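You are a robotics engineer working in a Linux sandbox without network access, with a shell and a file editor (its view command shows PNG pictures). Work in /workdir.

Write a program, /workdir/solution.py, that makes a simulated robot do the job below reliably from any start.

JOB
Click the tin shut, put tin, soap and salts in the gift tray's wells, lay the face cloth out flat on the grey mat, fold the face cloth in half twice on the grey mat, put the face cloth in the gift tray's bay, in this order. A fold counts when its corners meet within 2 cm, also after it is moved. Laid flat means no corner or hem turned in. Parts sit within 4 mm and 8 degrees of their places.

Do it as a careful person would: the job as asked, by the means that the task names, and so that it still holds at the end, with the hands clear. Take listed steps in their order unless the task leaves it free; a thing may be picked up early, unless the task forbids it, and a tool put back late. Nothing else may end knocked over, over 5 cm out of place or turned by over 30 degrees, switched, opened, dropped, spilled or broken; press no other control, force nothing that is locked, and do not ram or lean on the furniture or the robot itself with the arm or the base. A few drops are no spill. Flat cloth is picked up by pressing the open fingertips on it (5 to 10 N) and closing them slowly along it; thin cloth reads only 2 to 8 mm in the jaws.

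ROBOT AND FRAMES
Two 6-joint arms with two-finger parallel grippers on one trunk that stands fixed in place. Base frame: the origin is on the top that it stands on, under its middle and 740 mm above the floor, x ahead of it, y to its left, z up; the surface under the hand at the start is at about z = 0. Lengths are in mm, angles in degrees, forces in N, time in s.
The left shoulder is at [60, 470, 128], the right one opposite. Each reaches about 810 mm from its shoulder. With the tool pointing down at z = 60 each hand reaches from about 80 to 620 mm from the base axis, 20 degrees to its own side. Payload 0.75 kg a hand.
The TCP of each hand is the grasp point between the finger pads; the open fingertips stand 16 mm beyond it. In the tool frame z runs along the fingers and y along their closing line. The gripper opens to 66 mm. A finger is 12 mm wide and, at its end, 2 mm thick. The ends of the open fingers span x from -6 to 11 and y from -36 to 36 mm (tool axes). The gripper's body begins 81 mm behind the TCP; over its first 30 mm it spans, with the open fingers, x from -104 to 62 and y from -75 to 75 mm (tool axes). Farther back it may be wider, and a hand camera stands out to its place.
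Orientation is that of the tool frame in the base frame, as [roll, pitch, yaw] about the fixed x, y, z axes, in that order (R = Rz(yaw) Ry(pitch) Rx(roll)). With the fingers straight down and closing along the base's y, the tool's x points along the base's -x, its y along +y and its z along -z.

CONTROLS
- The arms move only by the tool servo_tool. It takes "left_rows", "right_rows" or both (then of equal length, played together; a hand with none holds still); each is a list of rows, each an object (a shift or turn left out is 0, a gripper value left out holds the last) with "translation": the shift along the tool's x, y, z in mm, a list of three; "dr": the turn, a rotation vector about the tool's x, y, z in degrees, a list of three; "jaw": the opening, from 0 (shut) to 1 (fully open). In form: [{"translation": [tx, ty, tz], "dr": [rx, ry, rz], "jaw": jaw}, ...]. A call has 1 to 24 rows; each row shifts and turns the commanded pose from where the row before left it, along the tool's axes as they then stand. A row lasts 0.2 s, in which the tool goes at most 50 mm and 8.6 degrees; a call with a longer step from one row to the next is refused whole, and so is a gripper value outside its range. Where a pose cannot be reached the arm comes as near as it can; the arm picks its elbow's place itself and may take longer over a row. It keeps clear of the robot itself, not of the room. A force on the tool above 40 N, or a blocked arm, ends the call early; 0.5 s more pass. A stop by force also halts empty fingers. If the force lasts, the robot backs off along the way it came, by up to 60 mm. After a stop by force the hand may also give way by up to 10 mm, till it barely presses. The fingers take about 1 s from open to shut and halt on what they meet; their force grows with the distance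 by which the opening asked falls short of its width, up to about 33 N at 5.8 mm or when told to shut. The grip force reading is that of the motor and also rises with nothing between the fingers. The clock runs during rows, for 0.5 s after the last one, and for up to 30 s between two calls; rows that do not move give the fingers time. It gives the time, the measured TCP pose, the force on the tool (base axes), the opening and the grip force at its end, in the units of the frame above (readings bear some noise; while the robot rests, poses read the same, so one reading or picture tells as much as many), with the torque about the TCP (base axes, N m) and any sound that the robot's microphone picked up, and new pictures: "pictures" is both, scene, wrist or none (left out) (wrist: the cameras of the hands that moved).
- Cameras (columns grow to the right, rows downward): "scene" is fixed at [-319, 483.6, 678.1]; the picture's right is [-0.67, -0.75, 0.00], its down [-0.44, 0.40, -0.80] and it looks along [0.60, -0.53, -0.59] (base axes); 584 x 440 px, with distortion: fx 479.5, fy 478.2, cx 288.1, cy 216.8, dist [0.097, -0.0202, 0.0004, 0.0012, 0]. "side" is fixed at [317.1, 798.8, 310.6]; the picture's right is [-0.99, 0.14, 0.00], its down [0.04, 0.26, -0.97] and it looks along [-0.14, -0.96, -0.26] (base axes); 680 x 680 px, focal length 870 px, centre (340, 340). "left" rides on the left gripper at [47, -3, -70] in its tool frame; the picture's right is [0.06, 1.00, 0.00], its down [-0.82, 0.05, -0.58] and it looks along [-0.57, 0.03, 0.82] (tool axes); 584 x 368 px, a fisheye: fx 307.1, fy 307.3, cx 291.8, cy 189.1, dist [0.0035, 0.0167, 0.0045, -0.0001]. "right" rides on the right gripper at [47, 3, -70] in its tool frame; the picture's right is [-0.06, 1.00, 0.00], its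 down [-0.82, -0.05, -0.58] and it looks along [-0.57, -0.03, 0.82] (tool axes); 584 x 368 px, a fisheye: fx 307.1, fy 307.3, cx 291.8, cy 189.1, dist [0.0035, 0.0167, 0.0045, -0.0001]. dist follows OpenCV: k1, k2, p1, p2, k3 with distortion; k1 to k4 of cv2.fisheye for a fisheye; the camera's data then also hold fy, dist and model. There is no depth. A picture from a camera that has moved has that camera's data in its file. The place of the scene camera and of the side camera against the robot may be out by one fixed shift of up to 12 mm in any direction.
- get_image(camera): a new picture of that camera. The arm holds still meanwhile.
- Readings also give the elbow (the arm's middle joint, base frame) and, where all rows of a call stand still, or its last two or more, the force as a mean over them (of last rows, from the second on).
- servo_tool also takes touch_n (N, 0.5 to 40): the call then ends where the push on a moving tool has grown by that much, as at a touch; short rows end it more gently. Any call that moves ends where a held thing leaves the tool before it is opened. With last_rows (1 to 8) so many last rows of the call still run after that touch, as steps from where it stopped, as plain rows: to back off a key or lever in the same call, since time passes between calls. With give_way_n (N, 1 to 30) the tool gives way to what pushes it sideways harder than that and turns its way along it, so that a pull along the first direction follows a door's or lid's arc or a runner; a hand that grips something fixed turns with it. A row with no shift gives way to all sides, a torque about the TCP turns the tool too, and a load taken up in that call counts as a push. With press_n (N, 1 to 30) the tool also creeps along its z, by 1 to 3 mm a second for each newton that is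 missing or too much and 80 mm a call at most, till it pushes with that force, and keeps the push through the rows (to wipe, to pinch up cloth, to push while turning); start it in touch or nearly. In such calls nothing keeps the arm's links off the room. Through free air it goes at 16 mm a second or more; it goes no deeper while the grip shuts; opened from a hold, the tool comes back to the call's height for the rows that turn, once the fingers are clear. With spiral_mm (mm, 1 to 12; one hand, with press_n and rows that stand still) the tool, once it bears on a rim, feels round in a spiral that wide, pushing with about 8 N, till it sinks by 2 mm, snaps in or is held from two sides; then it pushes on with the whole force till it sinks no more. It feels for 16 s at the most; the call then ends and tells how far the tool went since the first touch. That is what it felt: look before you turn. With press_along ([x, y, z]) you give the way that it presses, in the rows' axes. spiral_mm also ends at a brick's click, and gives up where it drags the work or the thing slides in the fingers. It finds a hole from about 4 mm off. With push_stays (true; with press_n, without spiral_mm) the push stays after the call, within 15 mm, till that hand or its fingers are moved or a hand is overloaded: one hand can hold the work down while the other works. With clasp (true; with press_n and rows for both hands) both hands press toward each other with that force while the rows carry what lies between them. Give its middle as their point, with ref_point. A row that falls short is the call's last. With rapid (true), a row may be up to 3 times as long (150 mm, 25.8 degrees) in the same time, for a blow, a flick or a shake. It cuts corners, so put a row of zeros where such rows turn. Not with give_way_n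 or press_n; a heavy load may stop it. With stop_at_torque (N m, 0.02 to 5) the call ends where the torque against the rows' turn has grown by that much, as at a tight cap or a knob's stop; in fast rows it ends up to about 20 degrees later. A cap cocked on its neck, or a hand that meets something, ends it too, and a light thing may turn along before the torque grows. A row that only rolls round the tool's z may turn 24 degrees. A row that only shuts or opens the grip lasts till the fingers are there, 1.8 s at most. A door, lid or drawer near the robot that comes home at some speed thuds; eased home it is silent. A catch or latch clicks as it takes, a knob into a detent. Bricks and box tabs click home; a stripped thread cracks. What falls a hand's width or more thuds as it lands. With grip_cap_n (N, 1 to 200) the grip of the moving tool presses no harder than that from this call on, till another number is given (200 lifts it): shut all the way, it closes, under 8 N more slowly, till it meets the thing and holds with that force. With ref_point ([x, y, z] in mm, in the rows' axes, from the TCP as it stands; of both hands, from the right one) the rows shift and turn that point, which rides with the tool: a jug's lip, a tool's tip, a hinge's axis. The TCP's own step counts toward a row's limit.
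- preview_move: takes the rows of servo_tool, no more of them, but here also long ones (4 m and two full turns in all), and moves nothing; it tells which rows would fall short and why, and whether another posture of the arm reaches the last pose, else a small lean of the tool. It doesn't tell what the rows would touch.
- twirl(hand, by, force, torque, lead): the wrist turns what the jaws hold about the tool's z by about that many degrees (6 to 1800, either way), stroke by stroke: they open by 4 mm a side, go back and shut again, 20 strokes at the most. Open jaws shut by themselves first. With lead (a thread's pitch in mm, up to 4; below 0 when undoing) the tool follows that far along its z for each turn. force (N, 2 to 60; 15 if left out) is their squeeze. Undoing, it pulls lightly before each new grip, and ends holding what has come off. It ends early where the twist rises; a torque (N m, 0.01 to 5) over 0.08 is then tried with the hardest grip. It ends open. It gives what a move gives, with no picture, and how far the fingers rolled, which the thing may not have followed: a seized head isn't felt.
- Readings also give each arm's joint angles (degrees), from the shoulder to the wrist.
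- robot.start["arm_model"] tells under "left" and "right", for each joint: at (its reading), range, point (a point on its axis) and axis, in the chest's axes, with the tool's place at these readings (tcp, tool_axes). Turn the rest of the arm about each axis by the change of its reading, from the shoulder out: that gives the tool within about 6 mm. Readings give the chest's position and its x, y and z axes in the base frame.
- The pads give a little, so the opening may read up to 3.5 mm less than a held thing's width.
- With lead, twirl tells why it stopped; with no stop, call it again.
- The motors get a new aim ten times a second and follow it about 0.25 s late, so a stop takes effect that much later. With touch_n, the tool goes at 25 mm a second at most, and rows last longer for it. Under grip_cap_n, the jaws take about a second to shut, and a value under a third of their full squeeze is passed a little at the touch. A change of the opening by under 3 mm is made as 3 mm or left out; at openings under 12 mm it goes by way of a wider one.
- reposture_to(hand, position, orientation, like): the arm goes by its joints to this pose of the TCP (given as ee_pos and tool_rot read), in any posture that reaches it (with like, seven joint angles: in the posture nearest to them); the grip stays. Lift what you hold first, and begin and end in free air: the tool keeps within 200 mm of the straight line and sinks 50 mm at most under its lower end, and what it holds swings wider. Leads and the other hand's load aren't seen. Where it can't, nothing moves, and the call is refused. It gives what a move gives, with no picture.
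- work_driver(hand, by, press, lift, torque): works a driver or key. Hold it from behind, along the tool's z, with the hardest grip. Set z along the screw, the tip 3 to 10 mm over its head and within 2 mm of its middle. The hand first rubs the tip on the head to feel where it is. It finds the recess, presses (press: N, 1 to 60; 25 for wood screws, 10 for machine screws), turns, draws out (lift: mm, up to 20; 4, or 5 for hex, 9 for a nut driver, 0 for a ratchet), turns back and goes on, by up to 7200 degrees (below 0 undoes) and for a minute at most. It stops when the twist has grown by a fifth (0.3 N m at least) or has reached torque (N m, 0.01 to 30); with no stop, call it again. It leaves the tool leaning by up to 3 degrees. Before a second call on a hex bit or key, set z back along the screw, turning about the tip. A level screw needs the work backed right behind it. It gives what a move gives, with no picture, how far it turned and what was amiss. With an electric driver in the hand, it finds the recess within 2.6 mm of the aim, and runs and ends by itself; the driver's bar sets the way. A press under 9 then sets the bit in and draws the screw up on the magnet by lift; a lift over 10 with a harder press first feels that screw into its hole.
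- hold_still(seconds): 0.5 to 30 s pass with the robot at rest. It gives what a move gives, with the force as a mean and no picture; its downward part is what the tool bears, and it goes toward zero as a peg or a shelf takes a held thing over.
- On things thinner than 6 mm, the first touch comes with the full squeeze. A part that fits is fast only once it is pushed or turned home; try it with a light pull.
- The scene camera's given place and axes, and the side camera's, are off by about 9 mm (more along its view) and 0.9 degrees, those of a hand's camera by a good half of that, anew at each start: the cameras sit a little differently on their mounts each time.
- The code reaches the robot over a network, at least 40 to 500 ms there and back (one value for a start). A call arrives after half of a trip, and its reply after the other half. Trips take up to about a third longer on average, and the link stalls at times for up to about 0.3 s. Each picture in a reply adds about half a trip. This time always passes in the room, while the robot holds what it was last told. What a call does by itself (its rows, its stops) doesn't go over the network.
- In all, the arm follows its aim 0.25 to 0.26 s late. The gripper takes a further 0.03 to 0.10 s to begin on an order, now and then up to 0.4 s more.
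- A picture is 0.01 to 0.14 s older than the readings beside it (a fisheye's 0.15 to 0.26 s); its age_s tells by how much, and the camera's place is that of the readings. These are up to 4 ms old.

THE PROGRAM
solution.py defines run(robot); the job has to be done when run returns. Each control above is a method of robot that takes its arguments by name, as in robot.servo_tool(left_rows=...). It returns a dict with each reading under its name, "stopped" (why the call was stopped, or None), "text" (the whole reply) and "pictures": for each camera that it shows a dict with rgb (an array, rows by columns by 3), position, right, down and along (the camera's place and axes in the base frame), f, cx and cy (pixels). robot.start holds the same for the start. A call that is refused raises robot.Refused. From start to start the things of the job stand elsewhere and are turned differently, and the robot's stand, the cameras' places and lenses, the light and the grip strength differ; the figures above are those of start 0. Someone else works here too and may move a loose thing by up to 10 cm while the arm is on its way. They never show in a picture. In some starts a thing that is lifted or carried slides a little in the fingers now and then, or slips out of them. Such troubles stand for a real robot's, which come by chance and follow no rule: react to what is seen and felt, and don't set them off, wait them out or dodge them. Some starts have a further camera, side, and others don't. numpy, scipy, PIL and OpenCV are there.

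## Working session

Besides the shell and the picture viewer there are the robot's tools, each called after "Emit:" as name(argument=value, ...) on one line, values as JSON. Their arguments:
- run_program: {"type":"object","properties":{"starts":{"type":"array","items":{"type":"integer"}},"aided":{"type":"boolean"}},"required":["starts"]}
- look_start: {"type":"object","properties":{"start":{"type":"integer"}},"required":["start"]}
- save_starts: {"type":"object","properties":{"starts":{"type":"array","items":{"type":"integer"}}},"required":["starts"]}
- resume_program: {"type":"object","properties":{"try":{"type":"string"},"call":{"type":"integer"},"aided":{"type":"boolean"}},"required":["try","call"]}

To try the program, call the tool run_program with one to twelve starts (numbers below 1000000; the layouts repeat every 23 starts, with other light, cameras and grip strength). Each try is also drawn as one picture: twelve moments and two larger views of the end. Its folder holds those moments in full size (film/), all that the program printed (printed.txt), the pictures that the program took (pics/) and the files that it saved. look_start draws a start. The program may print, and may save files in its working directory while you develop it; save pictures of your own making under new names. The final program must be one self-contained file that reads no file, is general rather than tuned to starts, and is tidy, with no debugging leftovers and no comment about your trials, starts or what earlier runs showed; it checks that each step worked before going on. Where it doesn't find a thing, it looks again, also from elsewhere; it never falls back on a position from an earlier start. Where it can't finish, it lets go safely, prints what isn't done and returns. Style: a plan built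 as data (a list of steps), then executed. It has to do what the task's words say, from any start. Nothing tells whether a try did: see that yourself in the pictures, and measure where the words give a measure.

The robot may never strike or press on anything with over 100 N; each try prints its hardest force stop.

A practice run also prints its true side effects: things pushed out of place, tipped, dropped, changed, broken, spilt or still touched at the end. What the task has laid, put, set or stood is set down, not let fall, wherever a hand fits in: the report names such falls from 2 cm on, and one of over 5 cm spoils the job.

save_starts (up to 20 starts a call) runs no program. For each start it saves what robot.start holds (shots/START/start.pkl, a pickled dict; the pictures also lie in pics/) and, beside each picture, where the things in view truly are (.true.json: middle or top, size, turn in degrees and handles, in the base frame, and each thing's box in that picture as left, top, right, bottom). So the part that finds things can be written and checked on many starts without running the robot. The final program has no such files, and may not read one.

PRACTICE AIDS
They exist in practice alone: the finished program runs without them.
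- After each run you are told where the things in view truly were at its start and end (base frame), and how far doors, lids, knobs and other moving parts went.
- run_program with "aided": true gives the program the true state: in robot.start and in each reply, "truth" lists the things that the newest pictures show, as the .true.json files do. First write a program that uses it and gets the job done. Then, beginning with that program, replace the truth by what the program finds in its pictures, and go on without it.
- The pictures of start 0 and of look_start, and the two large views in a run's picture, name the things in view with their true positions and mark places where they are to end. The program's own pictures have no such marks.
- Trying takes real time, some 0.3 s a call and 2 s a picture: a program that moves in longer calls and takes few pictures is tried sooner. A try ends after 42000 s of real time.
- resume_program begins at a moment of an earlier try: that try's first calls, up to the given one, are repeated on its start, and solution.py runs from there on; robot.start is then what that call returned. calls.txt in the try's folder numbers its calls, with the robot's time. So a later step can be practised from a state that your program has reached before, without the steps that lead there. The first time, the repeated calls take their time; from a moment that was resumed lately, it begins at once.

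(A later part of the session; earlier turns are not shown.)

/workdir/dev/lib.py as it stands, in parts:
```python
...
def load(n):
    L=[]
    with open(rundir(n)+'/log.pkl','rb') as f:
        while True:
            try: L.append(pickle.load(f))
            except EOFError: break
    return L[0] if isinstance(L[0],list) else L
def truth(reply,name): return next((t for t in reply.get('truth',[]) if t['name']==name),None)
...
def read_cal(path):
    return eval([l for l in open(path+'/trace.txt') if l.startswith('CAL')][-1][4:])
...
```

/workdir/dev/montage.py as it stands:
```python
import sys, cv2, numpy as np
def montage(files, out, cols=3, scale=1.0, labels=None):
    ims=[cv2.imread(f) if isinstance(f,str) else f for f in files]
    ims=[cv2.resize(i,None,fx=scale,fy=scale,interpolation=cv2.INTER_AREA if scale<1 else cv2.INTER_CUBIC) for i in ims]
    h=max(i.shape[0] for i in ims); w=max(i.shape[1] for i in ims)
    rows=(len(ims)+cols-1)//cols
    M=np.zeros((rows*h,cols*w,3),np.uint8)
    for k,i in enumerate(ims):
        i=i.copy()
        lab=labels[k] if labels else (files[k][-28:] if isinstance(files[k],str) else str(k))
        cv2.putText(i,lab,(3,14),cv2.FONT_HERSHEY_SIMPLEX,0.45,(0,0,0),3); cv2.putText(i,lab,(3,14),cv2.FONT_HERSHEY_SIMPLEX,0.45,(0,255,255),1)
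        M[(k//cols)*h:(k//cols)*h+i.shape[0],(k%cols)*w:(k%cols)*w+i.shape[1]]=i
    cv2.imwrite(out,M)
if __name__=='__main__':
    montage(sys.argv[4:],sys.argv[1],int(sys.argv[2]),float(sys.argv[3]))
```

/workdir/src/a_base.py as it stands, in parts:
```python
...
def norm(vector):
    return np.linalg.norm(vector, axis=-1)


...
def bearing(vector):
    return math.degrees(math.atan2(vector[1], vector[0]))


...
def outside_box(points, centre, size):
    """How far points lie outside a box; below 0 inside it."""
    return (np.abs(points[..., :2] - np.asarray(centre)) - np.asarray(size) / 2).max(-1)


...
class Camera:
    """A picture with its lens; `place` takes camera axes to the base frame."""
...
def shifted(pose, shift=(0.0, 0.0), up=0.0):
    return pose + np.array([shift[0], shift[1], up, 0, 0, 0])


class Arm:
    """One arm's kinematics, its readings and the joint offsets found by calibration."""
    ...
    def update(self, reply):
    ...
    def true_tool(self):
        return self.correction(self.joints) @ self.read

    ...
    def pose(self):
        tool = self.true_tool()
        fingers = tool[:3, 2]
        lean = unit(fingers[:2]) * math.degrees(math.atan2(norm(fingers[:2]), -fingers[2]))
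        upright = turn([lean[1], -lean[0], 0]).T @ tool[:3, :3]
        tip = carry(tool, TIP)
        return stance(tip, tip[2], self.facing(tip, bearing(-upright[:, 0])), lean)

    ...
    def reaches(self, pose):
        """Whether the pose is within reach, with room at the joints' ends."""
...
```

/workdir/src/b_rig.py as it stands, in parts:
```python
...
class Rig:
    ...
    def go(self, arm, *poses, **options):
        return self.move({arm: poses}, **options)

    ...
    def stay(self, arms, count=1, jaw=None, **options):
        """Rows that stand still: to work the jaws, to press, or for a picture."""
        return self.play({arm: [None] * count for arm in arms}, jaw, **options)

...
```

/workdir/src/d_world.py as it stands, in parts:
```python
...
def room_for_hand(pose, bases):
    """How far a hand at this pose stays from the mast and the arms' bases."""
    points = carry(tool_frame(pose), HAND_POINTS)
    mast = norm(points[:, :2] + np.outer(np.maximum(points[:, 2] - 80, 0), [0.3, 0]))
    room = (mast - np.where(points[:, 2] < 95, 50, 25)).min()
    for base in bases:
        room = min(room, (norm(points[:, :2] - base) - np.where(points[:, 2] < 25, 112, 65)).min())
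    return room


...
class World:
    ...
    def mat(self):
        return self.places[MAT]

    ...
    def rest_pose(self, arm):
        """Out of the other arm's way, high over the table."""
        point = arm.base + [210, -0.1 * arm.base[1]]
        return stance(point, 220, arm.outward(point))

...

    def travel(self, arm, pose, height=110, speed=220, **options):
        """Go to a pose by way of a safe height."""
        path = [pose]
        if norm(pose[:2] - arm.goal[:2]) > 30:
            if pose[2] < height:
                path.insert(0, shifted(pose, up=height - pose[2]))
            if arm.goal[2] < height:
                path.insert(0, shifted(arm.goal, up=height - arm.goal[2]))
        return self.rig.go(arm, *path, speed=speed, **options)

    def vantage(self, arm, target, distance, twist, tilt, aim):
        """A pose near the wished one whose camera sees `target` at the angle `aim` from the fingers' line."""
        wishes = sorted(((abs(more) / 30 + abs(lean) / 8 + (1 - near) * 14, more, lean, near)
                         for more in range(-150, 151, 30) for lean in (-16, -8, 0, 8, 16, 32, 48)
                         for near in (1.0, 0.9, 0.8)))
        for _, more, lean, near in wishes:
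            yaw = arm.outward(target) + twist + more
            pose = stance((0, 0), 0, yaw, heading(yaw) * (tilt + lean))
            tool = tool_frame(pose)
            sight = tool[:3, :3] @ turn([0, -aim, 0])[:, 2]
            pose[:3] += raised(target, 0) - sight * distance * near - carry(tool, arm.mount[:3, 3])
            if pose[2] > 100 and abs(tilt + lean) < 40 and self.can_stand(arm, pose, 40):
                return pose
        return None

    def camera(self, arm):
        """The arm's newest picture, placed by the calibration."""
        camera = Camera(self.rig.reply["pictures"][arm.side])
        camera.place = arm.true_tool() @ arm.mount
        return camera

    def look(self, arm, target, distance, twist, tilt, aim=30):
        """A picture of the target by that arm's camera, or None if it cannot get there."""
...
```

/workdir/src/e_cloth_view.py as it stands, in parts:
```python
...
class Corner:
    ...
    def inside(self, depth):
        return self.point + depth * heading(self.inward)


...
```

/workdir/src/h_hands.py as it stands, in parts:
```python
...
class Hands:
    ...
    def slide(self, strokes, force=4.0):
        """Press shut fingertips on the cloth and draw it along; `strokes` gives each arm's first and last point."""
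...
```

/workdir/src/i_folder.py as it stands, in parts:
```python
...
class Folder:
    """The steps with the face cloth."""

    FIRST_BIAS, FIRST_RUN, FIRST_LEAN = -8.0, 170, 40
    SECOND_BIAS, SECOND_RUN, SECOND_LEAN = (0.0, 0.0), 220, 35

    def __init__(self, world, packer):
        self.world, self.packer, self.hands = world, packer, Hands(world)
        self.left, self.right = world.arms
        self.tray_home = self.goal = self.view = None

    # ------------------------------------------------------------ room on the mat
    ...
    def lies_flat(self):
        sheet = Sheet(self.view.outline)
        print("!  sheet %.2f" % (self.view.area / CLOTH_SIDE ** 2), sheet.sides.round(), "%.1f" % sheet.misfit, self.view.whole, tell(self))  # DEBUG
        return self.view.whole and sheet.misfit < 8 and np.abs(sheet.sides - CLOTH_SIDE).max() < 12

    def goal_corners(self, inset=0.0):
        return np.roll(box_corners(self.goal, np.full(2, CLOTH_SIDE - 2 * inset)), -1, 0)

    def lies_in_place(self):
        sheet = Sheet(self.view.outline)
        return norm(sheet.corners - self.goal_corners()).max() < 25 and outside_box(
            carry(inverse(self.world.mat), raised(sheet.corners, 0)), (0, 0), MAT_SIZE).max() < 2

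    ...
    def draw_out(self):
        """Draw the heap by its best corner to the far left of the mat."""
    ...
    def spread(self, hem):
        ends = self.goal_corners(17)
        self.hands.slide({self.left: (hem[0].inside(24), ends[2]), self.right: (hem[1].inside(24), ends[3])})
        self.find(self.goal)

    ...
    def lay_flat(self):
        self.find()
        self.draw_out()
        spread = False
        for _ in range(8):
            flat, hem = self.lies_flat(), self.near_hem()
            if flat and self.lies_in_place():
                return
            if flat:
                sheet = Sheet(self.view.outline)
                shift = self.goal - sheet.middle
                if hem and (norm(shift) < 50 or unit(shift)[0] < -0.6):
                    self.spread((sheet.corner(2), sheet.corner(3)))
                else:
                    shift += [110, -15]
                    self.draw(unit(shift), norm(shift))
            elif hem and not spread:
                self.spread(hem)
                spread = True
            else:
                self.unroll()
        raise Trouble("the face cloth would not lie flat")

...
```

```bash
cd /workdir && cat src/g_packer.py
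```

```text
# ---------------------------------------------------------------- handling tin, lid, soap and salts

class Hold:
    """A part in the jaws: its frame in the tool's, and how the camera saw it when it was taken."""

    def __init__(self, part, local, seen):
        self.part, self.local, self.seen = part, local, seen

    def pose(self, foot, yaw):
        """The hand's pose that has the part's foot at this point."""
        pose = stance(foot, foot[2], yaw)
        pose[:3] += foot - (tool_frame(pose) @ self.local)[:3, 3]
        return pose


class Packer:
    """The left hand's work with the small parts."""

    VIEWS = ((270, 60, -5), (270, -60, -5), (330, 150, -15), (330, -130, -15), (400, 0, -25), (400, 120, -30))

    def __init__(self, world):
        self.world, self.rig, self.arm = world, world.rig, world.rig.left
        self.places = {}
        self.seated = set()

    # ------------------------------------------------------------ seeing

    def ground(self, point):
        """The height of what a part would stand on at a point; None far from the tray."""
        local = carry(inverse(self.world.tray), raised(point, 0))
        if outside_box(local, (0, 0), TRAY_SIZE) > 0:
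            return 0.0 if norm(local) < 350 and norm(point[:2]) > 65 else None
        return BAY_FLOOR if outside_box(local, BAY_CENTRE, BAY_SIZE) < 0 else TRAY_TOP

    def well(self, part):
        centre, depth = WELLS[part]
        return self.world.tray @ flat_frame(*centre, 0, TRAY_TOP - depth)

    def picture(self, hold=None, search=False):
        """The newest picture; the tray's place is brought up to date from it."""
        camera = self.world.camera(self.arm)
        places = dict(self.places)
        if hold:
            places[hold.part] = self.arm.true_tool() @ hold.local
        hidden = sum(cover(camera, carry(place, part.bulk)) for part, place in places.items()) > 0
        self.tray_seen = self.world.follow_tray(camera, hidden, search)
        self.places.update({part: self.well(part) for part in self.seated})
        return camera

    def spot(self, part, camera, hold=None):
        """Update a part's place from a picture; False if it does not show."""
        view = PartView(part, camera)
        if hold:
            view.clear &= ~ndimage.binary_dilation(hold.part.colour(camera.rgb) > 0.3, iterations=3)
        place, score = view.near(self.places[part]) if part in self.places else (None, 0.0)
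        if score < 0.8:
            place, score = max((place, score), view.search(self.ground), key=lambda fit: fit[1])
        print("   spot", part.name, "%.2f" % score, None if place is None else carry(inverse(self.world.tray), place[:3, 3]))  # DEBUG
        if score > 0.55:
            self.places[part] = place
        return score > 0.55

    def find(self, *parts):
        """Look over the tray, from further places if need be, till all these parts have shown."""
        missing = set(parts)
        for distance, twist, tilt in self.VIEWS:
            if self.world.look(self.arm, carry(self.world.tray, raised(BAY_CENTRE, 0)), distance, twist, tilt):
                camera = self.picture(search=True)
                for part in (set(self.places) | missing) - self.seated:
                    if self.tray_seen and self.spot(part, camera):
                        missing.discard(part)
                if self.tray_seen and not missing:
                    return
        raise Trouble(" and ".join(part.name for part in missing) + " could not be found")

    def in_jaws(self, part, local):
        """Where the newest picture shows the held part in the tool's frame, or None."""
        camera = Camera(self.rig.reply["pictures"][self.arm.side])
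        camera.place = self.arm.mount
        seen, score = PartView(part, camera).near(local, rises=True)
        print("   in jaws", "%.2f" % score, seen[:3, 3] - local[:3, 3], self.arm.gap)  # DEBUG
        return seen if score > 0.5 and self.arm.gap > part.width - 6 else None

    # ------------------------------------------------------------ planning

    def finger_room(self, part, pose, opening):
        """How far the opened fingers stay from the other parts and from the tray's walls."""
        fingers = pose[:2] + np.outer([-1, 1], across(heading(pose[3]))) * (opening / 2 + 3)
        room = [norm(fingers - place[:2, 3]).min() - other.radius - 6 - 0.3 * (place[2, 3] + other.height - pose[2])
                for other, place in self.places.items()
                if other is not part and place[2, 3] + other.height > pose[2] - 3
                and norm(place[:2, 3] - pose[:2]) > 15]
        if pose[2] < TRAY_TOP + 1.5:
            local = carry(inverse(self.world.tray), raised(fingers, 0))
            walls = np.maximum(-outside_box(local, BAY_CENTRE, BAY_SIZE), outside_box(local, (0, 0), TRAY_SIZE))
            room.append(walls.min() - 7)
        return min(room + [10.0])

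    def best_stance(self, part, place, opening, goal=None):
        """The hand's pose for a part at `place` that also suits `goal`; a round part is not turned on the way."""
        goal = place if goal is None else goal
        spin = 0 if part.round else wrap(bearing(goal[:, 1]) - bearing(place[:, 1]), 180)
        over_walls = np.clip(TRAY_TOP + 2 - place[2, 3], part.grip_height, max(part.height - 8, part.grip_height))
        choices = []
        for more in range(0, 360, 15 if part.round else 180):
            yaw = self.arm.facing(place[:2, 3], bearing(place[:, 1]) + more)
            for height in {part.grip_height, over_walls}:
                first, last = (stance(spot[:2, 3], spot[2, 3] + height, yaw + turned)
                               for spot, turned in ((place, 0), (goal, spin)))
                room = min(self.finger_room(part, first, opening), self.finger_room(part, last, part.width + 12))
                choices.append((abs(yaw + spin / 2 - self.arm.outward(first)) / 60 + height / 4 - room, first, last))
        for _, first, last in sorted(choices, key=lambda choice: choice[0]):
            if self.world.can_stand(self.arm, first, 20) and self.world.can_stand(self.arm, last, 20):
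                return first
        if goal is place:
            raise Trouble(part.name + " is out of reach")
        return self.best_stance(part, place, opening)

    def route(self, hold, start, end):
        """A path of poses that keeps the held part and the fingers clear of the other parts."""
        foot = min((tool_frame(pose) @ hold.local)[2, 3] for pose in (start, end))
        tall = [(other, place) for other, place in self.places.items() if place[2, 3] + other.height > foot - 4]
        reach = max(hold.part.radius, hold.part.width / 2 + 12) + 5
        for side in sorted(range(-120, 121, 20), key=abs):
            middle = shifted((start + end) / 2, across(unit(end[:2] - start[:2])) * side)
            if self.world.can_stand(self.arm, middle) and all(
                    distance_to_leg(place[:2, 3], a[:2], b[:2]) > other.radius + reach
                    for other, place in tall for a, b in ((start, middle), (middle, end))):
                return [start, middle, end]
        rise = max([place[2, 3] + other.height + 8 - foot for other, place in tall] + [0])
        return [shifted(start, up=rise), shifted(end, up=rise), end]

    def free_spot(self, part):
        """The place in the bay that is farthest from its walls and from the other parts."""
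        def room(place):
            walls = -outside_box(carry(inverse(self.world.tray), place[:3, 3]), BAY_CENTRE, BAY_SIZE)
            return min([walls] + [norm(other[:2, 3] - place[:2, 3]) - 30
                                  for key, other in self.places.items() if key is not part])
        return max((self.world.tray @ flat_frame(BAY_CENTRE[0] + x, BAY_CENTRE[1] + y, 0, BAY_FLOOR)
                    for x in range(-50, 51, 25) for y in range(-50, 51, 25)), key=room)

    # ------------------------------------------------------------ acting

    def rise(self, jaw=None):
        pose = self.arm.goal
        self.rig.go(self.arm, shifted(pose, up=max(95 - pose[2], 30)), speed=120, jaw=jaw)

    def pick(self, part, goal=None):
        """Take a part after two close looks at it; None if it is not where it was or is not held."""
        arm, opening = self.arm, min(part.width + 20, FULL_GAP)
        grasp = self.best_stance(part, self.places[part], opening, goal)
        top = self.places[part][2, 3] + part.height
        hover = shifted(grasp, heading(grasp[3]) * (-35 if part is SALTS else 0), max(85, top + 25) - grasp[2])
        self.world.travel(arm, hover, height=95, jaw=FULL_GAP, rest=2, pictures="wrist")
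        for close in (False, True):
            before = self.places[part]
            if not self.spot(part, self.picture()) or norm((self.places[part] - before)[:2, 3]) > (4 if close else 15):
                self.rise()
                return None
            place = self.places[part]
            grasp[:2] = place[:2, 3]
            if not part.round:
                grasp[3] += wrap(bearing(place[:, 1]) - grasp[3], 180)
            if not close:
                self.rig.go(arm, shifted(grasp, up=top + 9 - grasp[2]), speed=90, rest=2, pictures="wrist")
        self.rig.lower(arm, grasp, (10, 4.5, 0), jaw=opening)
        self.rig.stay([arm], 3, jaw=0, pictures="wrist")
        local = inverse(arm.true_tool()) @ flat_frame(*place[:2, 3], arm.pose()[3] + 90, place[2, 3])
        local[1, 3] = 0
        seen = self.in_jaws(part, local)
        if seen is None:
            self.let_go(part)
            return None
        del self.places[part]
        return Hold(part, local, seen)

    def let_go(self, part):
        self.rig.stay([self.arm], jaw=min(part.width + 12, FULL_GAP))
        self.rise()

    def bring(self, hold, place, rim, aside=0.0):
        """Carry the held part over `place`, or `aside` of it, a little above `rim`; False if it is lost."""
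        arm, part, now = self.arm, hold.part, self.arm.goal
        yaw = now[3] + (0 if part.round else wrap(bearing(place[:, 1]) - now[3], 180))
        seated = hold.pose(place[:3, 3], yaw)
        if not self.world.can_stand(arm, seated) or self.finger_room(part, seated, part.width + 12) < 0:
            yaw = self.best_stance(part, place, part.width + 12)[3]
        point = place[:2, 3] + heading(yaw) * aside
        tops = [other[2, 3] + key.height - 6 for key, other in self.places.items()
                if aside and norm(other[:2, 3] - point) < key.radius + part.radius + 15]
        end = hold.pose(raised(point, max(rim, TRAY_TOP, *tops) + 14), yaw)
        start = shifted(now, up=max(end[2] - now[2], 0))
        return self.rig.go(arm, start, *self.route(hold, start, end), speed=90, rest=2, pictures="wrist")

    def slide(self, hold):
        """Allow for what the part has slid in the jaws; how far it slid, or None if it is gone."""
        seen = self.in_jaws(hold.part, hold.seen) if self.arm.side in self.rig.reply["pictures"] else None
        if seen is None:
            return None
        slid = (seen - hold.seen)[:3, 3] * [1, 0, 1]
        if norm(slid) > 1.2:
            hold.local, hold.seen = frame(slid) @ hold.local, seen
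        return norm(slid)

    def feel_in(self, hold, place, rim):
        """Lower the part into a seat, circling lightly on its rim; True if it got down to `place`."""
        arm = self.arm
        yaw = arm.goal[3] + (0 if hold.part.round else wrap(bearing(place[:, 1]) - arm.goal[3], 180))
        mouth, depth = hold.pose(raised(place[:2, 3], rim), yaw), rim - place[2, 3]
        circles = [shifted(mouth, heading(45 * k) * (1.2 + 0.11 * k), -2 - 0.09 * k) for k in range(16)]
        if not (self.rig.lower(arm, mouth, (9.5, 5.5, 2)) and self.rig.play(
                {arm: [mouth] + [shifted(mouth, up=-2)] * 2 + circles + [shifted(mouth, up=-5)] * 3})):
            return False
        print("   felt", arm.pose() - mouth, arm.force)  # DEBUG
        if arm.pose()[2] > mouth[2] - 2.2:
            return False
        mouth[:2] = (mouth[:2] + arm.pose()[:2]) / 2
        self.rig.lower(arm, mouth, (-depth,))
        print("   down", arm.pose() - mouth, arm.force)  # DEBUG
        return arm.pose()[2] < mouth[2] - depth + 2.5

    def set_down(self, hold):
        """Put the held part back on the bay's floor."""
        place = self.free_spot(hold.part)
        if self.bring(hold, place, TRAY_TOP) and self.slide(hold) is not None:
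            self.rig.lower(self.arm, hold.pose(place[:3, 3], self.arm.goal[3]), (6, -1))
        self.places[hold.part] = place
        self.let_go(hold.part)

    def seat(self, part):
        """The frame that a part is to get to, and the height of the rim round it."""
        if part is LID:
            tin = self.places[TIN]
            return tin @ frame([0, 0, TIN.height - 6.5]), tin[2, 3] + TIN.height
        return self.well(part), TRAY_TOP

    def deliver(self, part):
        """Carry a part into its seat, which is looked at once more on the way, and let it go."""
        hold = self.pick(part, self.seat(part)[0])
        if hold is None:
            return False
        touched = False
        for _ in range(4):
            place, rim = self.seat(part)
            self.bring(hold, place, rim, 40 if part is LID else 0)
            slid = self.slide(hold)
            if slid is None:
                self.rise(jaw=FULL_GAP)
                return False
            camera = self.picture(hold, search=True)
            if not (self.spot(TIN, camera, hold) if part is LID else self.tray_seen) or (touched and slid > 2.5):
                break
            if norm((self.seat(part)[0] - place)[:2, 3]) > 10:
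                continue
            place, rim = self.seat(part)
            if part is LID and not (self.bring(hold, place, rim) and self.slide(hold) is not None):
                continue
            if self.feel_in(hold, place, rim):
                self.let_go(part)
                return True
            touched = True
        self.set_down(hold)
        return False

    # ------------------------------------------------------------ the steps

    def press_lid(self):
        """Press the lid home with shut fingers, harder till it snaps."""
        arm, place = self.arm, self.places[SHUT_TIN]
        touch = stance(place[:2, 3], place[2, 3] + SHUT_TIN.height + 2, arm.goal[3])
        self.world.travel(arm, shifted(touch, up=25), jaw=0, rest=4)
        self.rig.lower(arm, touch, (8, 2))
        snaps = self.rig.snaps
        for force in (14, 30):
            if self.rig.snaps == snaps:
                self.rig.stay([arm], 12, press_n=force)
        self.rise()

    def shut_tin(self):
        self.find(TIN, LID, SOAP, SALTS)
        for _ in range(5):
            snaps = self.rig.snaps
            if self.deliver(LID):
                self.places[SHUT_TIN] = self.places.pop(TIN)
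                if self.rig.snaps == snaps:
                    self.press_lid()
                if self.rig.snaps > snaps:
                    return
                self.places[TIN] = self.places.pop(SHUT_TIN)
                self.places[LID] = self.places[TIN] @ frame([0, 0, TIN.height - 4])
                hold = self.pick(LID)
                if hold:
                    self.set_down(hold)
            self.find(TIN, LID)
        raise Trouble("the tin did not click shut")

    def sits_in_well(self, part):
        """Whether a close look shows the part down in its well."""
        for _ in range(2):
            pose = self.best_stance(part, self.well(part), 0)
            self.world.travel(self.arm, stance(pose[:2] - heading(pose[3]) * 30, 100, pose[3]), height=100,
                              jaw=FULL_GAP, rest=2, pictures="wrist")
            before = self.world.tray
            camera = self.picture(search=True)
            if norm((self.world.tray - before)[:2, 3]) < 10:
                break
        place, score = PartView(part.sunk(WELLS[part][1]), camera).near(self.well(part), rises=True)
        off = inverse(self.well(part)) @ place
        print("!  sits", part.name, "%.2f" % score, off[:3, 3], "%.1f" % bearing(off[:, 0]))  # DEBUG
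        return score > 0.55 and norm(off[:2, 3]) < 5 and off[2, 3] < 0.65 * WELLS[part][1]

    def find_tray(self):
        for distance, twist, tilt in self.VIEWS:
            if self.world.look(self.arm, self.world.tray[:2, 3], distance + 40, twist, tilt):
                self.picture(search=True)
                if self.tray_seen:
                    return
        raise Trouble("the gift tray could not be found")

    def wall_grip(self, shift):
        """A pose astride the bay's wall, as nearly in line with the tray's middle and the shift as may be."""
        tray, half = self.world.tray, np.array(TRAY_SIZE) / 2 - 3
        spots = [((side * half[0], y), 90) for side in (-1, 1) for y in range(-115, 11, 25)]
        spots += [((x, -half[1]), 0) for x in range(-75, 76, 25)]
        spots = [(carry(tray, raised(local, 0))[:2], bearing(tray[:, 0]) + yaw) for local, yaw in spots]
        for point, yaw in sorted(spots, key=lambda spot: abs((spot[0] - tray[:2, 3]) @ across(shift))):
            pose = stance(point, BAY_FLOOR + 7, self.arm.facing(point, yaw, 180))
            if all(self.world.can_stand(self.arm, shifted(pose, share * shift), 30) for share in (0, 1)):
                return pose
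        raise Trouble("the gift tray's wall is out of reach")

    def slide_tray(self, point):
        """Slide the tray by its wall till its middle is at that point."""
        for _ in range(4):
            self.find_tray()
            shift = point - self.world.tray[:2, 3]
            print("!  tray off", shift, "%.1f" % bearing(self.world.tray[:, 0]))  # DEBUG
            if norm(shift) < 8:
                return
            pose = self.wall_grip(shift)
            self.world.travel(self.arm, shifted(pose, up=45), jaw=26, rest=3)
            if self.rig.lower(self.arm, pose, (18, 0)):
                self.rig.stay([self.arm], 3, jaw=0)
                if self.arm.gap > 2 and self.rig.go(self.arm, shifted(pose, shift), speed=50):
                    self.world.places[TRAY] = frame(raised(shift, 0)) @ self.world.tray
                self.rig.stay([self.arm], 2, jaw=24)
            self.rise()
        raise Trouble("the gift tray would not slide")

    def fill_well(self, part):
        for attempt in range(5):
            if attempt or part not in self.places:
                self.find(part)
            if self.deliver(part):
                self.places[part] = self.well(part)
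                if self.sits_in_well(part):
                    self.seated.add(part)
                    return
            print("! again", part.name)  # DEBUG
        raise Trouble(part.name + " did not go into the well")
```

```bash
cd /workdir && cat dev/lib.py dev/seq.py dev/stage.py; ls runs | tail -14; grep -h '^!' runs/014_start5/trace.txt | tail -20; python3 -c "
import json
print(json.dumps([t for t in json.load(open('shots/3/pics/000_scene.true.json')) if 'cloth' in t['name']] if isinstance(json.load(open('shots/3/pics/000_scene.true.json')),list) else json.load(open('shots/3/pics/000_scene.true.json')),indent=0)[:1500])"
```

```text
import os
if os.path.exists('/workdir/tmp/m1.png'): os.remove('/workdir/tmp/m1.png')
import sys,glob,pickle,json; sys.path.insert(0,'/workdir/dev')
for _f in sorted(glob.glob('/workdir/src/[a-y]_*.py')): exec(compile(open(_f).read(),_f,'exec'))
from montage import montage
np.set_printoptions(suppress=True,linewidth=200,precision=2)
def rundir(n): return glob.glob('/workdir/runs/%03d_*'%n)[0] if isinstance(n,int) else n
def load(n):
    L=[]
    with open(rundir(n)+'/log.pkl','rb') as f:
        while True:
            try: L.append(pickle.load(f))
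            except EOFError: break
    return L[0] if isinstance(L[0],list) else L
def truth(reply,name): return next((t for t in reply.get('truth',[]) if t['name']==name),None)
def bgr(a): return np.ascontiguousarray(a[...,::-1])
class FakeRobot:
    def __init__(s,start): s.start=start
def read_cal(path):
    return eval([l for l in open(path+'/trace.txt') if l.startswith('CAL')][-1][4:])
def cam_of(L,k,side,cal):
    arm=Arm(side,L[0]['out']); o,m=cal[side[0].upper()]; arm.offsets=np.array(o); arm.mount=np.array(m); arm.update(L[k]['out'])
    c=Camera(L[k]['out']['pictures'][side]); c.place=arm.true_tool()@arm.mount; return c
def draw_view(v,im=None):
    c=v.camera; im=bgr(c.rgb).copy() if im is None else im
    for p,o in zip(c.pixels(raised(v.outline,3)),v.open): 
        x,y=np.round(p).astype(int)
        if 0<=y<im.shape[0] and 0<=x<im.shape[1]: im[y,x]=(0,255,0) if o else (0,0,255)
    for k in v.corners():
        a,b=np.round(c.pixels(raised([k.point,k.inside(30)],3))).astype(int); cv2.line(im,tuple(a),tuple(b),(255,0,0),1); cv2.putText(im,'%.1f'%k.flaw,tuple(a),0,.45,(255,255,255),1)
    return im
exec(open('/workdir/dev/lib.py').read())
# usage: seq.py cols scale spec...   spec = run:start:cam[,cam]:first:last[:crop]  (call numbers as in trace.txt; negative = from the end)
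ims=[];labs=[]
for spec in sys.argv[3:]:
    p=spec.split(':'); L=load('/workdir/runs/%03d_start%s'%(int(p[0]),p[1]) if p[1] else int(p[0])); a,b=int(p[3]),int(p[4])
    if a<0: a+=len(L)
    if b<0: b+=len(L)
    for i in range(a,min(b+1,len(L))):
        for c,pic in (L[i]['out'].get('pictures') or {}).items():
            if c in p[2].split(','):
                im=bgr(pic['rgb'])
                if len(p)>5: x0,y0,x1,y1=map(int,p[5].split(',')); im=im[y0:y1,x0:x1]
                elif c=='side': im=cv2.resize(im,None,fx=.65,fy=.65,interpolation=cv2.INTER_AREA)
                ims.append(im); labs.append('s%s #%d %s'%(p[1],i,c))
montage(ims,'/workdir/tmp/m1.png',int(sys.argv[1]),float(sys.argv[2]),labs); print(len(ims))
exec(open('/workdir/dev/lib.py').read())
# stage.py run starts cams cols scale [first_tag_index]: pictures (fixed cameras cropped round the cloth)
run=int(sys.argv[1]); ims=[];labs=[]
for s in sys.argv[2].split(','):
    L=load('/workdir/runs/%03d_start%s'%(run,s)); rng=[int(x) for x in sys.argv[6].split(':')] if len(sys.argv)>6 else [0,9999]
    rng=[r+len(L) if r<0 else r for r in rng]
    for i,c in enumerate(L):
        if not rng[0]<=i<=rng[1]: continue
        for n,pic in (c['out'].get('pictures') or {}).items():
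            if n not in sys.argv[3].split(','): continue
            im=bgr(pic['rgb'])
            if n in('side','scene'):
                cam=Camera(pic); t=truth(c['out'],'face cloth'); p=np.array(t['centre'] if t else [250,-150,20.]); p[2]=max(p[2],40)
                u,v=cam.pixels(p); r=cam.focal[0]*200/norm(p-cam.place[:3,3])
                M=np.array([[190/r,0,190-u*190/r],[0,190/r,140-v*190/r]]); im=cv2.warpAffine(im,M,(380,280),flags=cv2.INTER_CUBIC)
            else: im=cv2.resize(im[:330,68:516],(380,280),interpolation=cv2.INTER_AREA)
            ims.append(im); labs.append('s%s #%d %s'%(s,i,n))
montage(ims,'/workdir/tmp/m1.png',int(sys.argv[4]),float(sys.argv[5]),labs); print(len(ims))
013_start6
013_start7
014_start0
014_start1
014_start11
014_start12
014_start15
014_start3
014_start4
014_start5
014_start6
014_start7
014_start8
014_start9
!  sheet 0.56 [164. 283. 221. 233.] 22.0 True <0.59 [ 93 261 273 163]>
!  sheet 0.93 [278. 283. 263. 267.] 29.5 True <0.95 [232 274 274 203]>
!  draw [ 176. -191.] [ -56. -106.]
!  draw [254. -53.] [37. 71.]
!  sheet 0.98 [278. 281. 279. 271.] 5.1 True <0.99 [267 273 277 272]>
!  draw [ 343. -104.] [109.   6.]
!  sheet 0.96 [276. 278. 274. 275.] 7.2 True <1.00 [269 275 276 268]>
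!  sheet 0.99 [281. 279. 275. 278.] 4.2 True <1.00 [275 275 275 270]>
!  gaps [4.6, 6.6]
!  strip [286. 142. 277. 137.] 3.7 <0.51 [ 10 273  12 276]>
! v -4 145 22
!  gaps [8.8]
! hang <4:48 al[-25 -11  12  23] ac[-2  9  1 -8] z[53 49 50 57] top204>
! lay 190 45 40 <4:27 al[-6 -7  2 10] ac[ -7  11   5 -10] z[14 10  4  3] top46>
! lay 250 25 90 <4:26 al[-4 -7 -3 14] ac[-9  8  7 -7] z[14 11  3  3] top46>
! square [148. 143. 147. 145.] 4.4 <4:26 al[-4 -7 -3 14] ac[-9  8  7 -7] z[14 10  3  3] top40>
!  gaps [14.4]
! hangL 2 <4:26 al[ -3 -11  -1  15] ac[-11   2   9   0] z[102  90  81  80] top193>
! laid <4:23 al[ 6 -6 -7  7] ac[-9  7 10 -8] z[21 15  9  9] top71>
! bay [160. 134. 114. 143.] [ 10.5 -13.2] <4:23 al[ 4 -7 -6  9] ac[-10   7  10  -7] z[20 16  9  9] top65>
{
"time_s": 0.0,
"things": [
{
"name": "scrub tin",
"centre": [
267.0,
243.0,
23.0
],
"size": [
50.0,
50.0,
34.0
],
"yaw": -96.0,
"tilt": 0,
"foot_top_z": [
6.0,
40.0
],
"box": [
168,
144,
189,
167
]
},
{
"name": "soap bar",
"centre": [
164.0,
155.0,
20.0
],
"size": [
40.0,
60.0,
28.0
],
"yaw": -104.0,
"tilt": 0,
"foot_top_z": [
6.0,
34.0
],
"box": [
147,
181,
178,
206
]
},
{
"name": "bath salt tube",
"centre": [
259.0,
143.0,
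37.0
],
"size": [
25.0,
25.0,
62.0
],
"yaw": -96.0,
"tilt": 0,
"foot_top_z": [
6.0,
68.0
],
"box": [
193,
159,
206,
185
]
},
{
"name": "tin lid",
"centre": [
170.0,
250.0,
12.0
],
"size": [
52.0,
52.0,
12.0
],
"yaw": -96.0,
"tilt": 0,
"foot_top_z": [
6.0,
19.0
],
"box": [
132,
166,
155,
184
]
},
{
"name": "face cloth",
"centre": [
283.0,
-552.0,
21.0
],
"corners": [
[
194.0,
-623.0,
4.0
],
[
335.0,
-643.0,
26.0
],
[
284.0,
-411.0,
3.0
],
[
210.0,
-456.0,
26.0
]
],
"top_z": 59.0,
"own_corners": [
[
271.0,
-627.0,
5.0
],
[
336.0,
-551.0,
3.0
],
[
284.0,
-411.0,
3.0
],
[
194.0,
-623.0,
4.0
]
],
"lies_open": 0.34,
"box": [
381,
317,
523,
437
]
},
{
"name": "grey mat",
"top": [
185.0,
-210.0,
0.0
],
"size": [
360.0,
380.0
],
"yaw": 90.0
},
{
"name": "gift tray's bay",
"top": [
209.0,
198.0,
6.0
],
"size": [
208.0,
206.0
],
"yaw": -96.0
},
{
"name": "gift tray",
"centre": [
250.0,
194.0,
12.0
],
"size": [
220.0,
300.0,
24.0
],
"yaw": -96.0,
"tilt": 0,
"foot_top_z": [
0.0,
24.0
],
"box": [
106,
124,
261,
227
]
}
]
}
```

View /workdir/runs/014_start5/film.png

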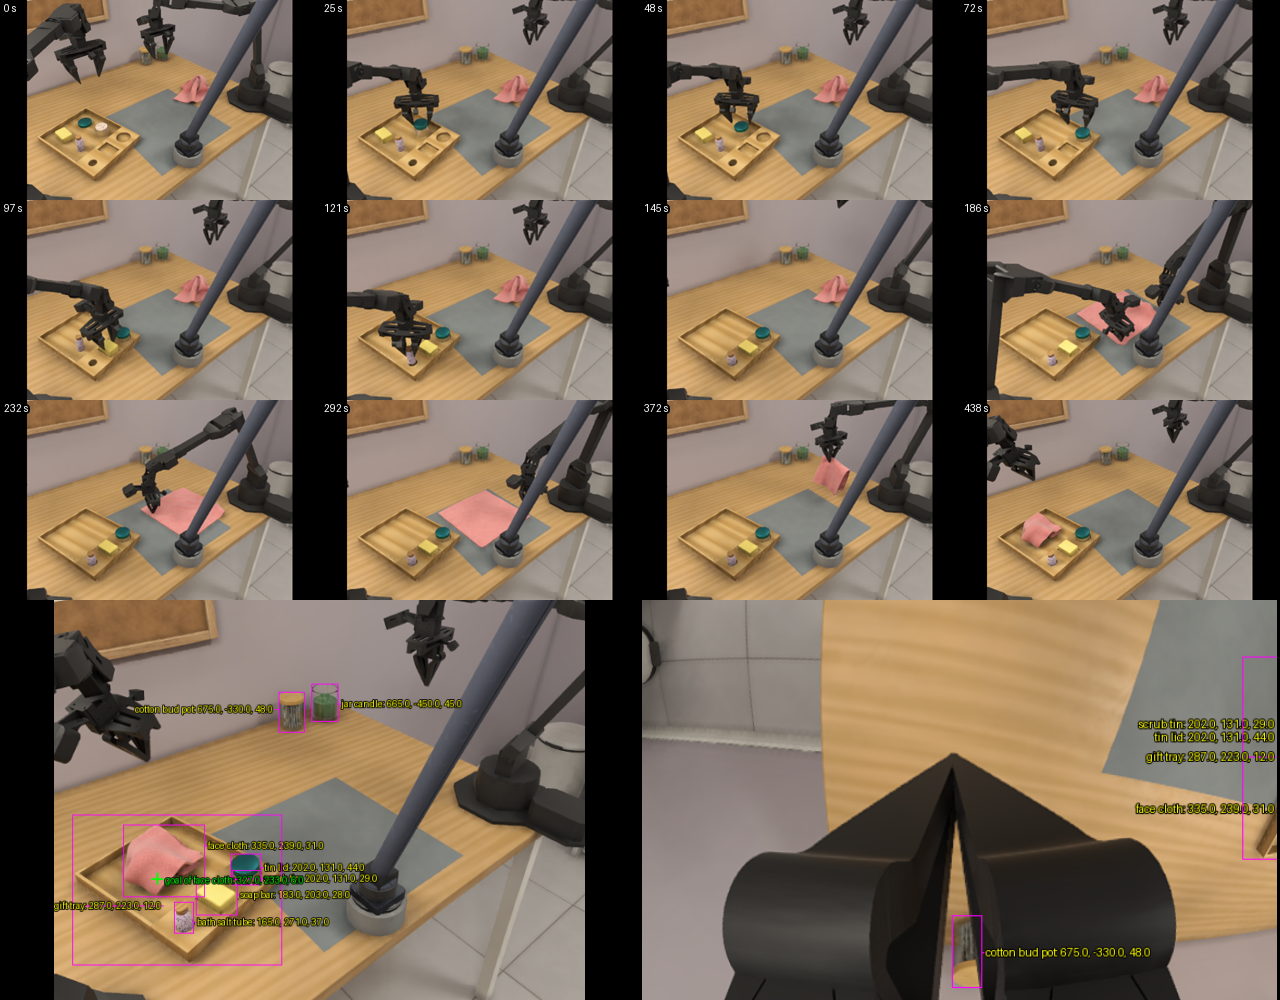

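```bash
cd /workdir && python3 - <<'E'
import re
p='src/d_world.py'; s=open(p).read()
s=s.replace("np.where(points[:, 2] < 25, 112, 65)","np.where(points[:, 2] < 25, 112, 90)")
old=s[s.index("    def travel("):s.index("    def vantage(")]
new='''    def within_reach(self, arm, pose):
        """The pose, drawn at its height toward the arm's rest as far as it must be."""
        way = (self.rest_pose(arm) - pose) * [1, 1, 0, 1, 1, 1]
        return next((pose + way * share for share in np.arange(0, 1, 0.04) if arm.reaches(pose + way * share)), pose)

    def travel(self, arm, pose, height=110, speed=220, **options):
        """Go to a pose by way of a safe height."""
        path = []
        if norm(pose[:2] - arm.goal[:2]) > 30:
            first, last = (shifted(end, up=max(height - end[2], 0)) for end in (arm.goal, pose))
            count = math.ceil(max(norm((last - first)[:3]) / 88, norm((last - first)[3:]) / 21))
            shares = np.linspace(0, 1, count + 1)[int(arm.goal[2] >= height):count + int(pose[2] < height)]
            path = [self.within_reach(arm, first + (last - first) * share) for share in shares]
        return self.rig.go(arm, *path, pose, speed=speed, **options)

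'''
s=s.replace(old,new)
s=s.replace('''        camera = Camera(self.rig.reply["pictures"][arm.side])
        camera.place = arm.true_tool() @ arm.mount
        return camera

    def look''','''        if arm.side not in self.rig.reply["pictures"]:
            self.rig.stay([arm], 2, pictures="wrist")
        camera = Camera(self.rig.reply["pictures"][arm.side])
        camera.place = arm.true_tool() @ arm.mount
        return camera

    def look''')
open(p,'w').write(s)
p='src/i_folder.py'; s=open(p).read()
s=s.replace("FIRST_BIAS, FIRST_RUN, FIRST_LEAN = -8.0, 170, 40","FIRST_BIAS, FIRST_RUN, FIRST_LEAN = 0.0, 170, 40")
s=s.replace("sheet.misfit < 8 and","sheet.misfit < 13 and")
s=s.replace('''        ends = self.goal_corners(17)
        self.hands.slide({self.left: (hem[0].inside(24), ends[2]), self.right: (hem[1].inside(24), ends[3])})''','''        ends = self.goal_corners(17)
        self.hands.slide({self.left: (hem[0].inside(24), ends[2] + [0, 14]),
                          self.right: (hem[1].inside(24), ends[3] + [0, -3])})''')
s=s.replace('''        self.draw_out()
        spread = False
''','''        self.draw_out()
        self.smooth()

    def smooth(self):
        spread = False
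''')
s=s.replace("< 25 and outside_box(","< 35 and outside_box(").replace("MAT_SIZE).max() < 2","MAT_SIZE).max() < 4")
open(p,'w').write(s)
E
grep -n "body" runs/014_start4/trace.txt | cut -c1-330 | head -3; python3 - <<'E'
exec(open('/workdir/dev/lib.py').read())
L=load('/workdir/runs/014_start5')
for c in L:
    if c['name']=='get_image': print(list(c['out'].keys())); break
print([ (c['name'], type(c['out'].get('pictures'))) for c in L[1:4]])
E
cat dev/cals.py | cut -c1-200 | tail -20; grep -h "cloth \[\[" runs/014_start{5,6,8,12}/trace.txt | grep -B0 -E "\] 0\.(4|5)[0-9] " | head
```

```text
250:#160 t427.6 w1547 L [153.5 263.3  51. ] F[ 3. -5. -2.] g8.4/28  left hand out of reach, approached as far as the arm can: row 20 (row 20: the arm would meet the robot's body; short by 10.0 mm and 0.0 degrees)
['stopped', 'text', 'taken', 'truth', 'pictures']
[('servo_tool', <class 'dict'>), ('servo_tool', <class 'dict'>), ('servo_tool', <class 'dict'>)]
KEYS={0: (-319.0, 483.6, 678.1), 1: (-288.0, -849.2, 1051.0), 2: (-234.0, -729.6, 652.3), 3: (-241.9, -686.0, 851.5), 4: (-314.9, -649.2, 853.2), 5: (-382.0, 434.5, 632.9), 6: (-305.4, 316.1, 856.5), 
CALS={1: ((-288.0, -849.2, 1051.0), {'L': ([1.1062300914941703, 0.5009167367152502, -0.3376150648286717, -2.2371906468555203, 1.3458117989813325, 0.7244745560945313], [[0.06756664509925517, -0.8118936
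def quick(robot):
    rig=Rig(robot); W=World(rig); key=np.array(robot.start['pictures']['scene']['position'])
    s=min(KEYS,key=lambda s:norm(key-KEYS[s]))
    if s not in CALS: W.survey()
    else:
        cal=CALS[s][1]
        for arm in W.arms:
            o,m=cal[arm.side[0].upper()]; arm.offsets=np.array(o); arm.mount=np.array(m); arm.goal=arm.pose()
        W.places={TRAY:np.array(cal['tray']),MAT:np.array(cal['mat'])}
    L,R=W.arms
    print('CAL',dict(L=(L.offsets.tolist(),L.mount.tolist()),R=(R.offsets.tolist(),R.mount.tolist()),tray=W.tray.tolist(),mat=W.mat.tolist()))
    return s,rig,W,L,R
def cl(rig,cam='side',tag=''):
    cams=[c for c in cam.split(',') if c in rig.robot.start['pictures']] or ['scene']
    for c in cams: o=rig.robot.get_image(camera=c)
    t=truth(o,'face cloth')
    if t:
        print('   cloth',tag,np.array(t['own_corners']).astype(int).tolist(),t['lies_open'],t['top_z']); return np.array(t['own_corners'])
   cloth [[290, -243, 6], [380, -218, 3], [436, 37, 3], [203, -105, 6]] 0.59 48.0
--
   cloth [[175, -227, 5], [184, -222, 3], [173, 51, 5], [166, 49, 15]] 0.51 29.0
--
   cloth [[168, -290, 8], [151, -284, 3], [157, -11, 5], [162, -12, 10]] 0.51 21.0
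--
   cloth [[183, -343, 11], [213, -330, 3], [213, -58, 3], [168, -67, 10]] 0.46 18.0
--
   cloth [[178, -329, 3], [179, -55, 3], [168, -53, 6], [170, -329, 11]] 0.49 28.0
```

```bash
cd /workdir && cat > dev/t25.py <<'E'
exec(open('/workdir/dev/lib.py').read())
run=int(sys.argv[1])
for d in sorted(glob.glob('/workdir/runs/%03d_*'%run)):
    L=load(d); cal=read_cal(d); mat=np.array(cal['mat'])[:2,3]; goal=np.array([mat[0]+40,np.clip(-195,mat[1]-30,mat[1]+30)])
    for i,c in enumerate(L):
        kw=c['kw']
        if 'press_n' in kw and 'left_rows' in kw and 'right_rows' in kw and 'jaw' not in kw['left_rows'][0]:
            out=[]
            for side in ('left','right'):
                arm=Arm(side,L[0]['out']); arm.offsets=np.array(cal[side[0].upper()][0]); arm.update(L[i-1]['out']); a=arm.pose(); arm.update(c['out']); b=arm.pose()
                out.append('%s %s->%s'%(side[0],(a[:2]-goal).round(),(b[:2]-goal).round()))
            t=next(truth(x['out'],'face cloth') for x in L[i:] if x['name']=='get_image' and truth(x['out'],'face cloth'))
            C=np.array(t['own_corners'])[:,:2]-goal; C=C[np.argsort([(bearing(p)+90)%360 for p in C])]
            print(d.split('start')[1],*out,C.round().astype(int).tolist())
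E
python3 dev/t25.py 14
```

```text
0 l [204. 105.]->[-108.  112.] r [ 19. -49.]->[-119. -117.] [[111, -192], [144, 78], [-121, 130], [-155, -131]]
0 l [-103.  112.]->[-116.  118.] r [-123. -125.]->[-124. -121.] [[112, -178], [133, 91], [-137, 132], [-158, -134]]
0 l [-116.  117.]->[-117.  118.] r [-128. -127.]->[-125. -120.] [[112, -178], [133, 91], [-137, 132], [-157, -134]]
0 l [-116.  119.]->[-117.  118.] r [-131. -125.]->[-125. -120.] [[112, -178], [133, 91], [-137, 132], [-156, -134]]
0 l [-116.  118.]->[-118.  118.] r [-130. -125.]->[-126. -121.] [[112, -177], [131, 93], [-139, 132], [-156, -134]]
0 l [-118.  117.]->[-120.  118.] r [-132. -127.]->[-125. -120.] [[112, -176], [131, 93], [-139, 133], [-156, -135]]
0 l [-118.  119.]->[-119.  118.] r [-132. -126.]->[-124. -120.] [[112, -176], [131, 93], [-139, 133], [-157, -135]]Traceback (most recent call last):
  File "/workdir/dev/t25.py", line 12, in <module>
    t=next(truth(x['out'],'face cloth') for x in L[i:] if x['name']=='get_image' and truth(x['out'],'face cloth'))
StopIteration
```

```bash
cd /workdir && python3 - <<'E'
s=open('dev/t25.py').read()
s=s.replace("t=next(truth(x['out'],'face cloth') for x in L[i:] if x['name']=='get_image' and truth(x['out'],'face cloth'))","t=next((truth(x['out'],'face cloth') for x in L[i:] if x['name']=='get_image' and truth(x['out'],'face cloth')),None)\n            if t is None or n>=2: continue\n            n+=1").replace("    for i,c in enumerate(L):","    n=0\n    for i,c in enumerate(L):")
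open('dev/t25.py','w').write(s)
E
python3 dev/t25.py 14
```

```text
0 l [204. 105.]->[-108.  112.] r [ 19. -49.]->[-119. -117.] [[111, -192], [144, 78], [-121, 130], [-155, -131]]
0 l [-103.  112.]->[-116.  118.] r [-123. -125.]->[-124. -121.] [[112, -178], [133, 91], [-137, 132], [-158, -134]]
12 l [203. 107.]->[-105.  112.] r [  9. -33.]->[-118. -115.] [[122, -174], [143, 96], [-126, 136], [-151, -134]]
12 l [-102.  117.]->[-111.  119.] r [-124. -125.]->[-123. -121.] [[120, -163], [133, 107], [-139, 138], [-151, -131]]
15 l [  4. -33.]->[-115.  111.] r [ 151. -219.]->[-117. -122.] [[139, -135], [137, 142], [-139, 132], [-131, -143]]
3 l [204. 108.]->[-103.  112.] r [  6. -31.]->[-118. -117.] [[113, -187], [146, 83], [-122, 134], [-156, -132]]
3 l [-98. 117.]->[-114.  119.] r [-127. -125.]->[-125. -122.] [[113, -172], [129, 99], [-142, 133], [-158, -134]]
4 l [205. 103.]->[-110.  111.] r [ 21. -50.]->[-119. -112.] [[129, -166], [132, 53], [-126, 134], [-144, -128]]
4 l [-70. 143.]->[-120.  120.] r [-116. -103.]->[-123. -116.] [[134, -143], [141, 134], [-135, 139], [-143, -126]]
5 l [ -0. -22.]->[-115.  113.] r [ 100. -165.]->[-112. -123.] [[148, -115], [136, 159], [-137, 131], [-78, -63]]
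5 l [-29.  93.]->[-115.  116.] r [  -9. -145.]->[-117. -118.] [[143, -125], [135, 150], [-140, 135], [-132, -135]]
6 l [ -8. -15.]->[-116.  111.] r [ 136. -173.]->[-119. -122.] [[141, 68], [-127, 134], [-166, -138], [-22, -148]]
6 l [ 52. 148.]->[-118.  120.] r [-54. -76.]->[-120. -115.] [[146, -147], [150, 131], [-127, 135], [-131, -136]]
7 l [205. 104.]->[-107.  110.] r [ 11. -34.]->[-117. -113.] [[122, -192], [155, 79], [-115, 127], [-145, -132]]
7 l [-103.  112.]->[-114.  118.] r [-125. -126.]->[-124. -122.] [[123, -178], [142, 91], [-129, 130], [-146, -135]]
8 l [ -1. -11.]->[-111.  106.] r [ 117. -212.]->[-119. -122.] [[135, -144], [139, 133], [-137, 131], [-137, -146]]
9 l [205. 104.]->[-108.  113.] r [  5. -30.]->[-118. -115.] [[114, -191], [149, 79], [-118, 131], [-153, -131]]
9 l [-87. 130.]->[-119.  119.] r [-119. -114.]->[-122. -119.] [[133, -156], [141, 121], [-134, 134], [-144, -134]]
```

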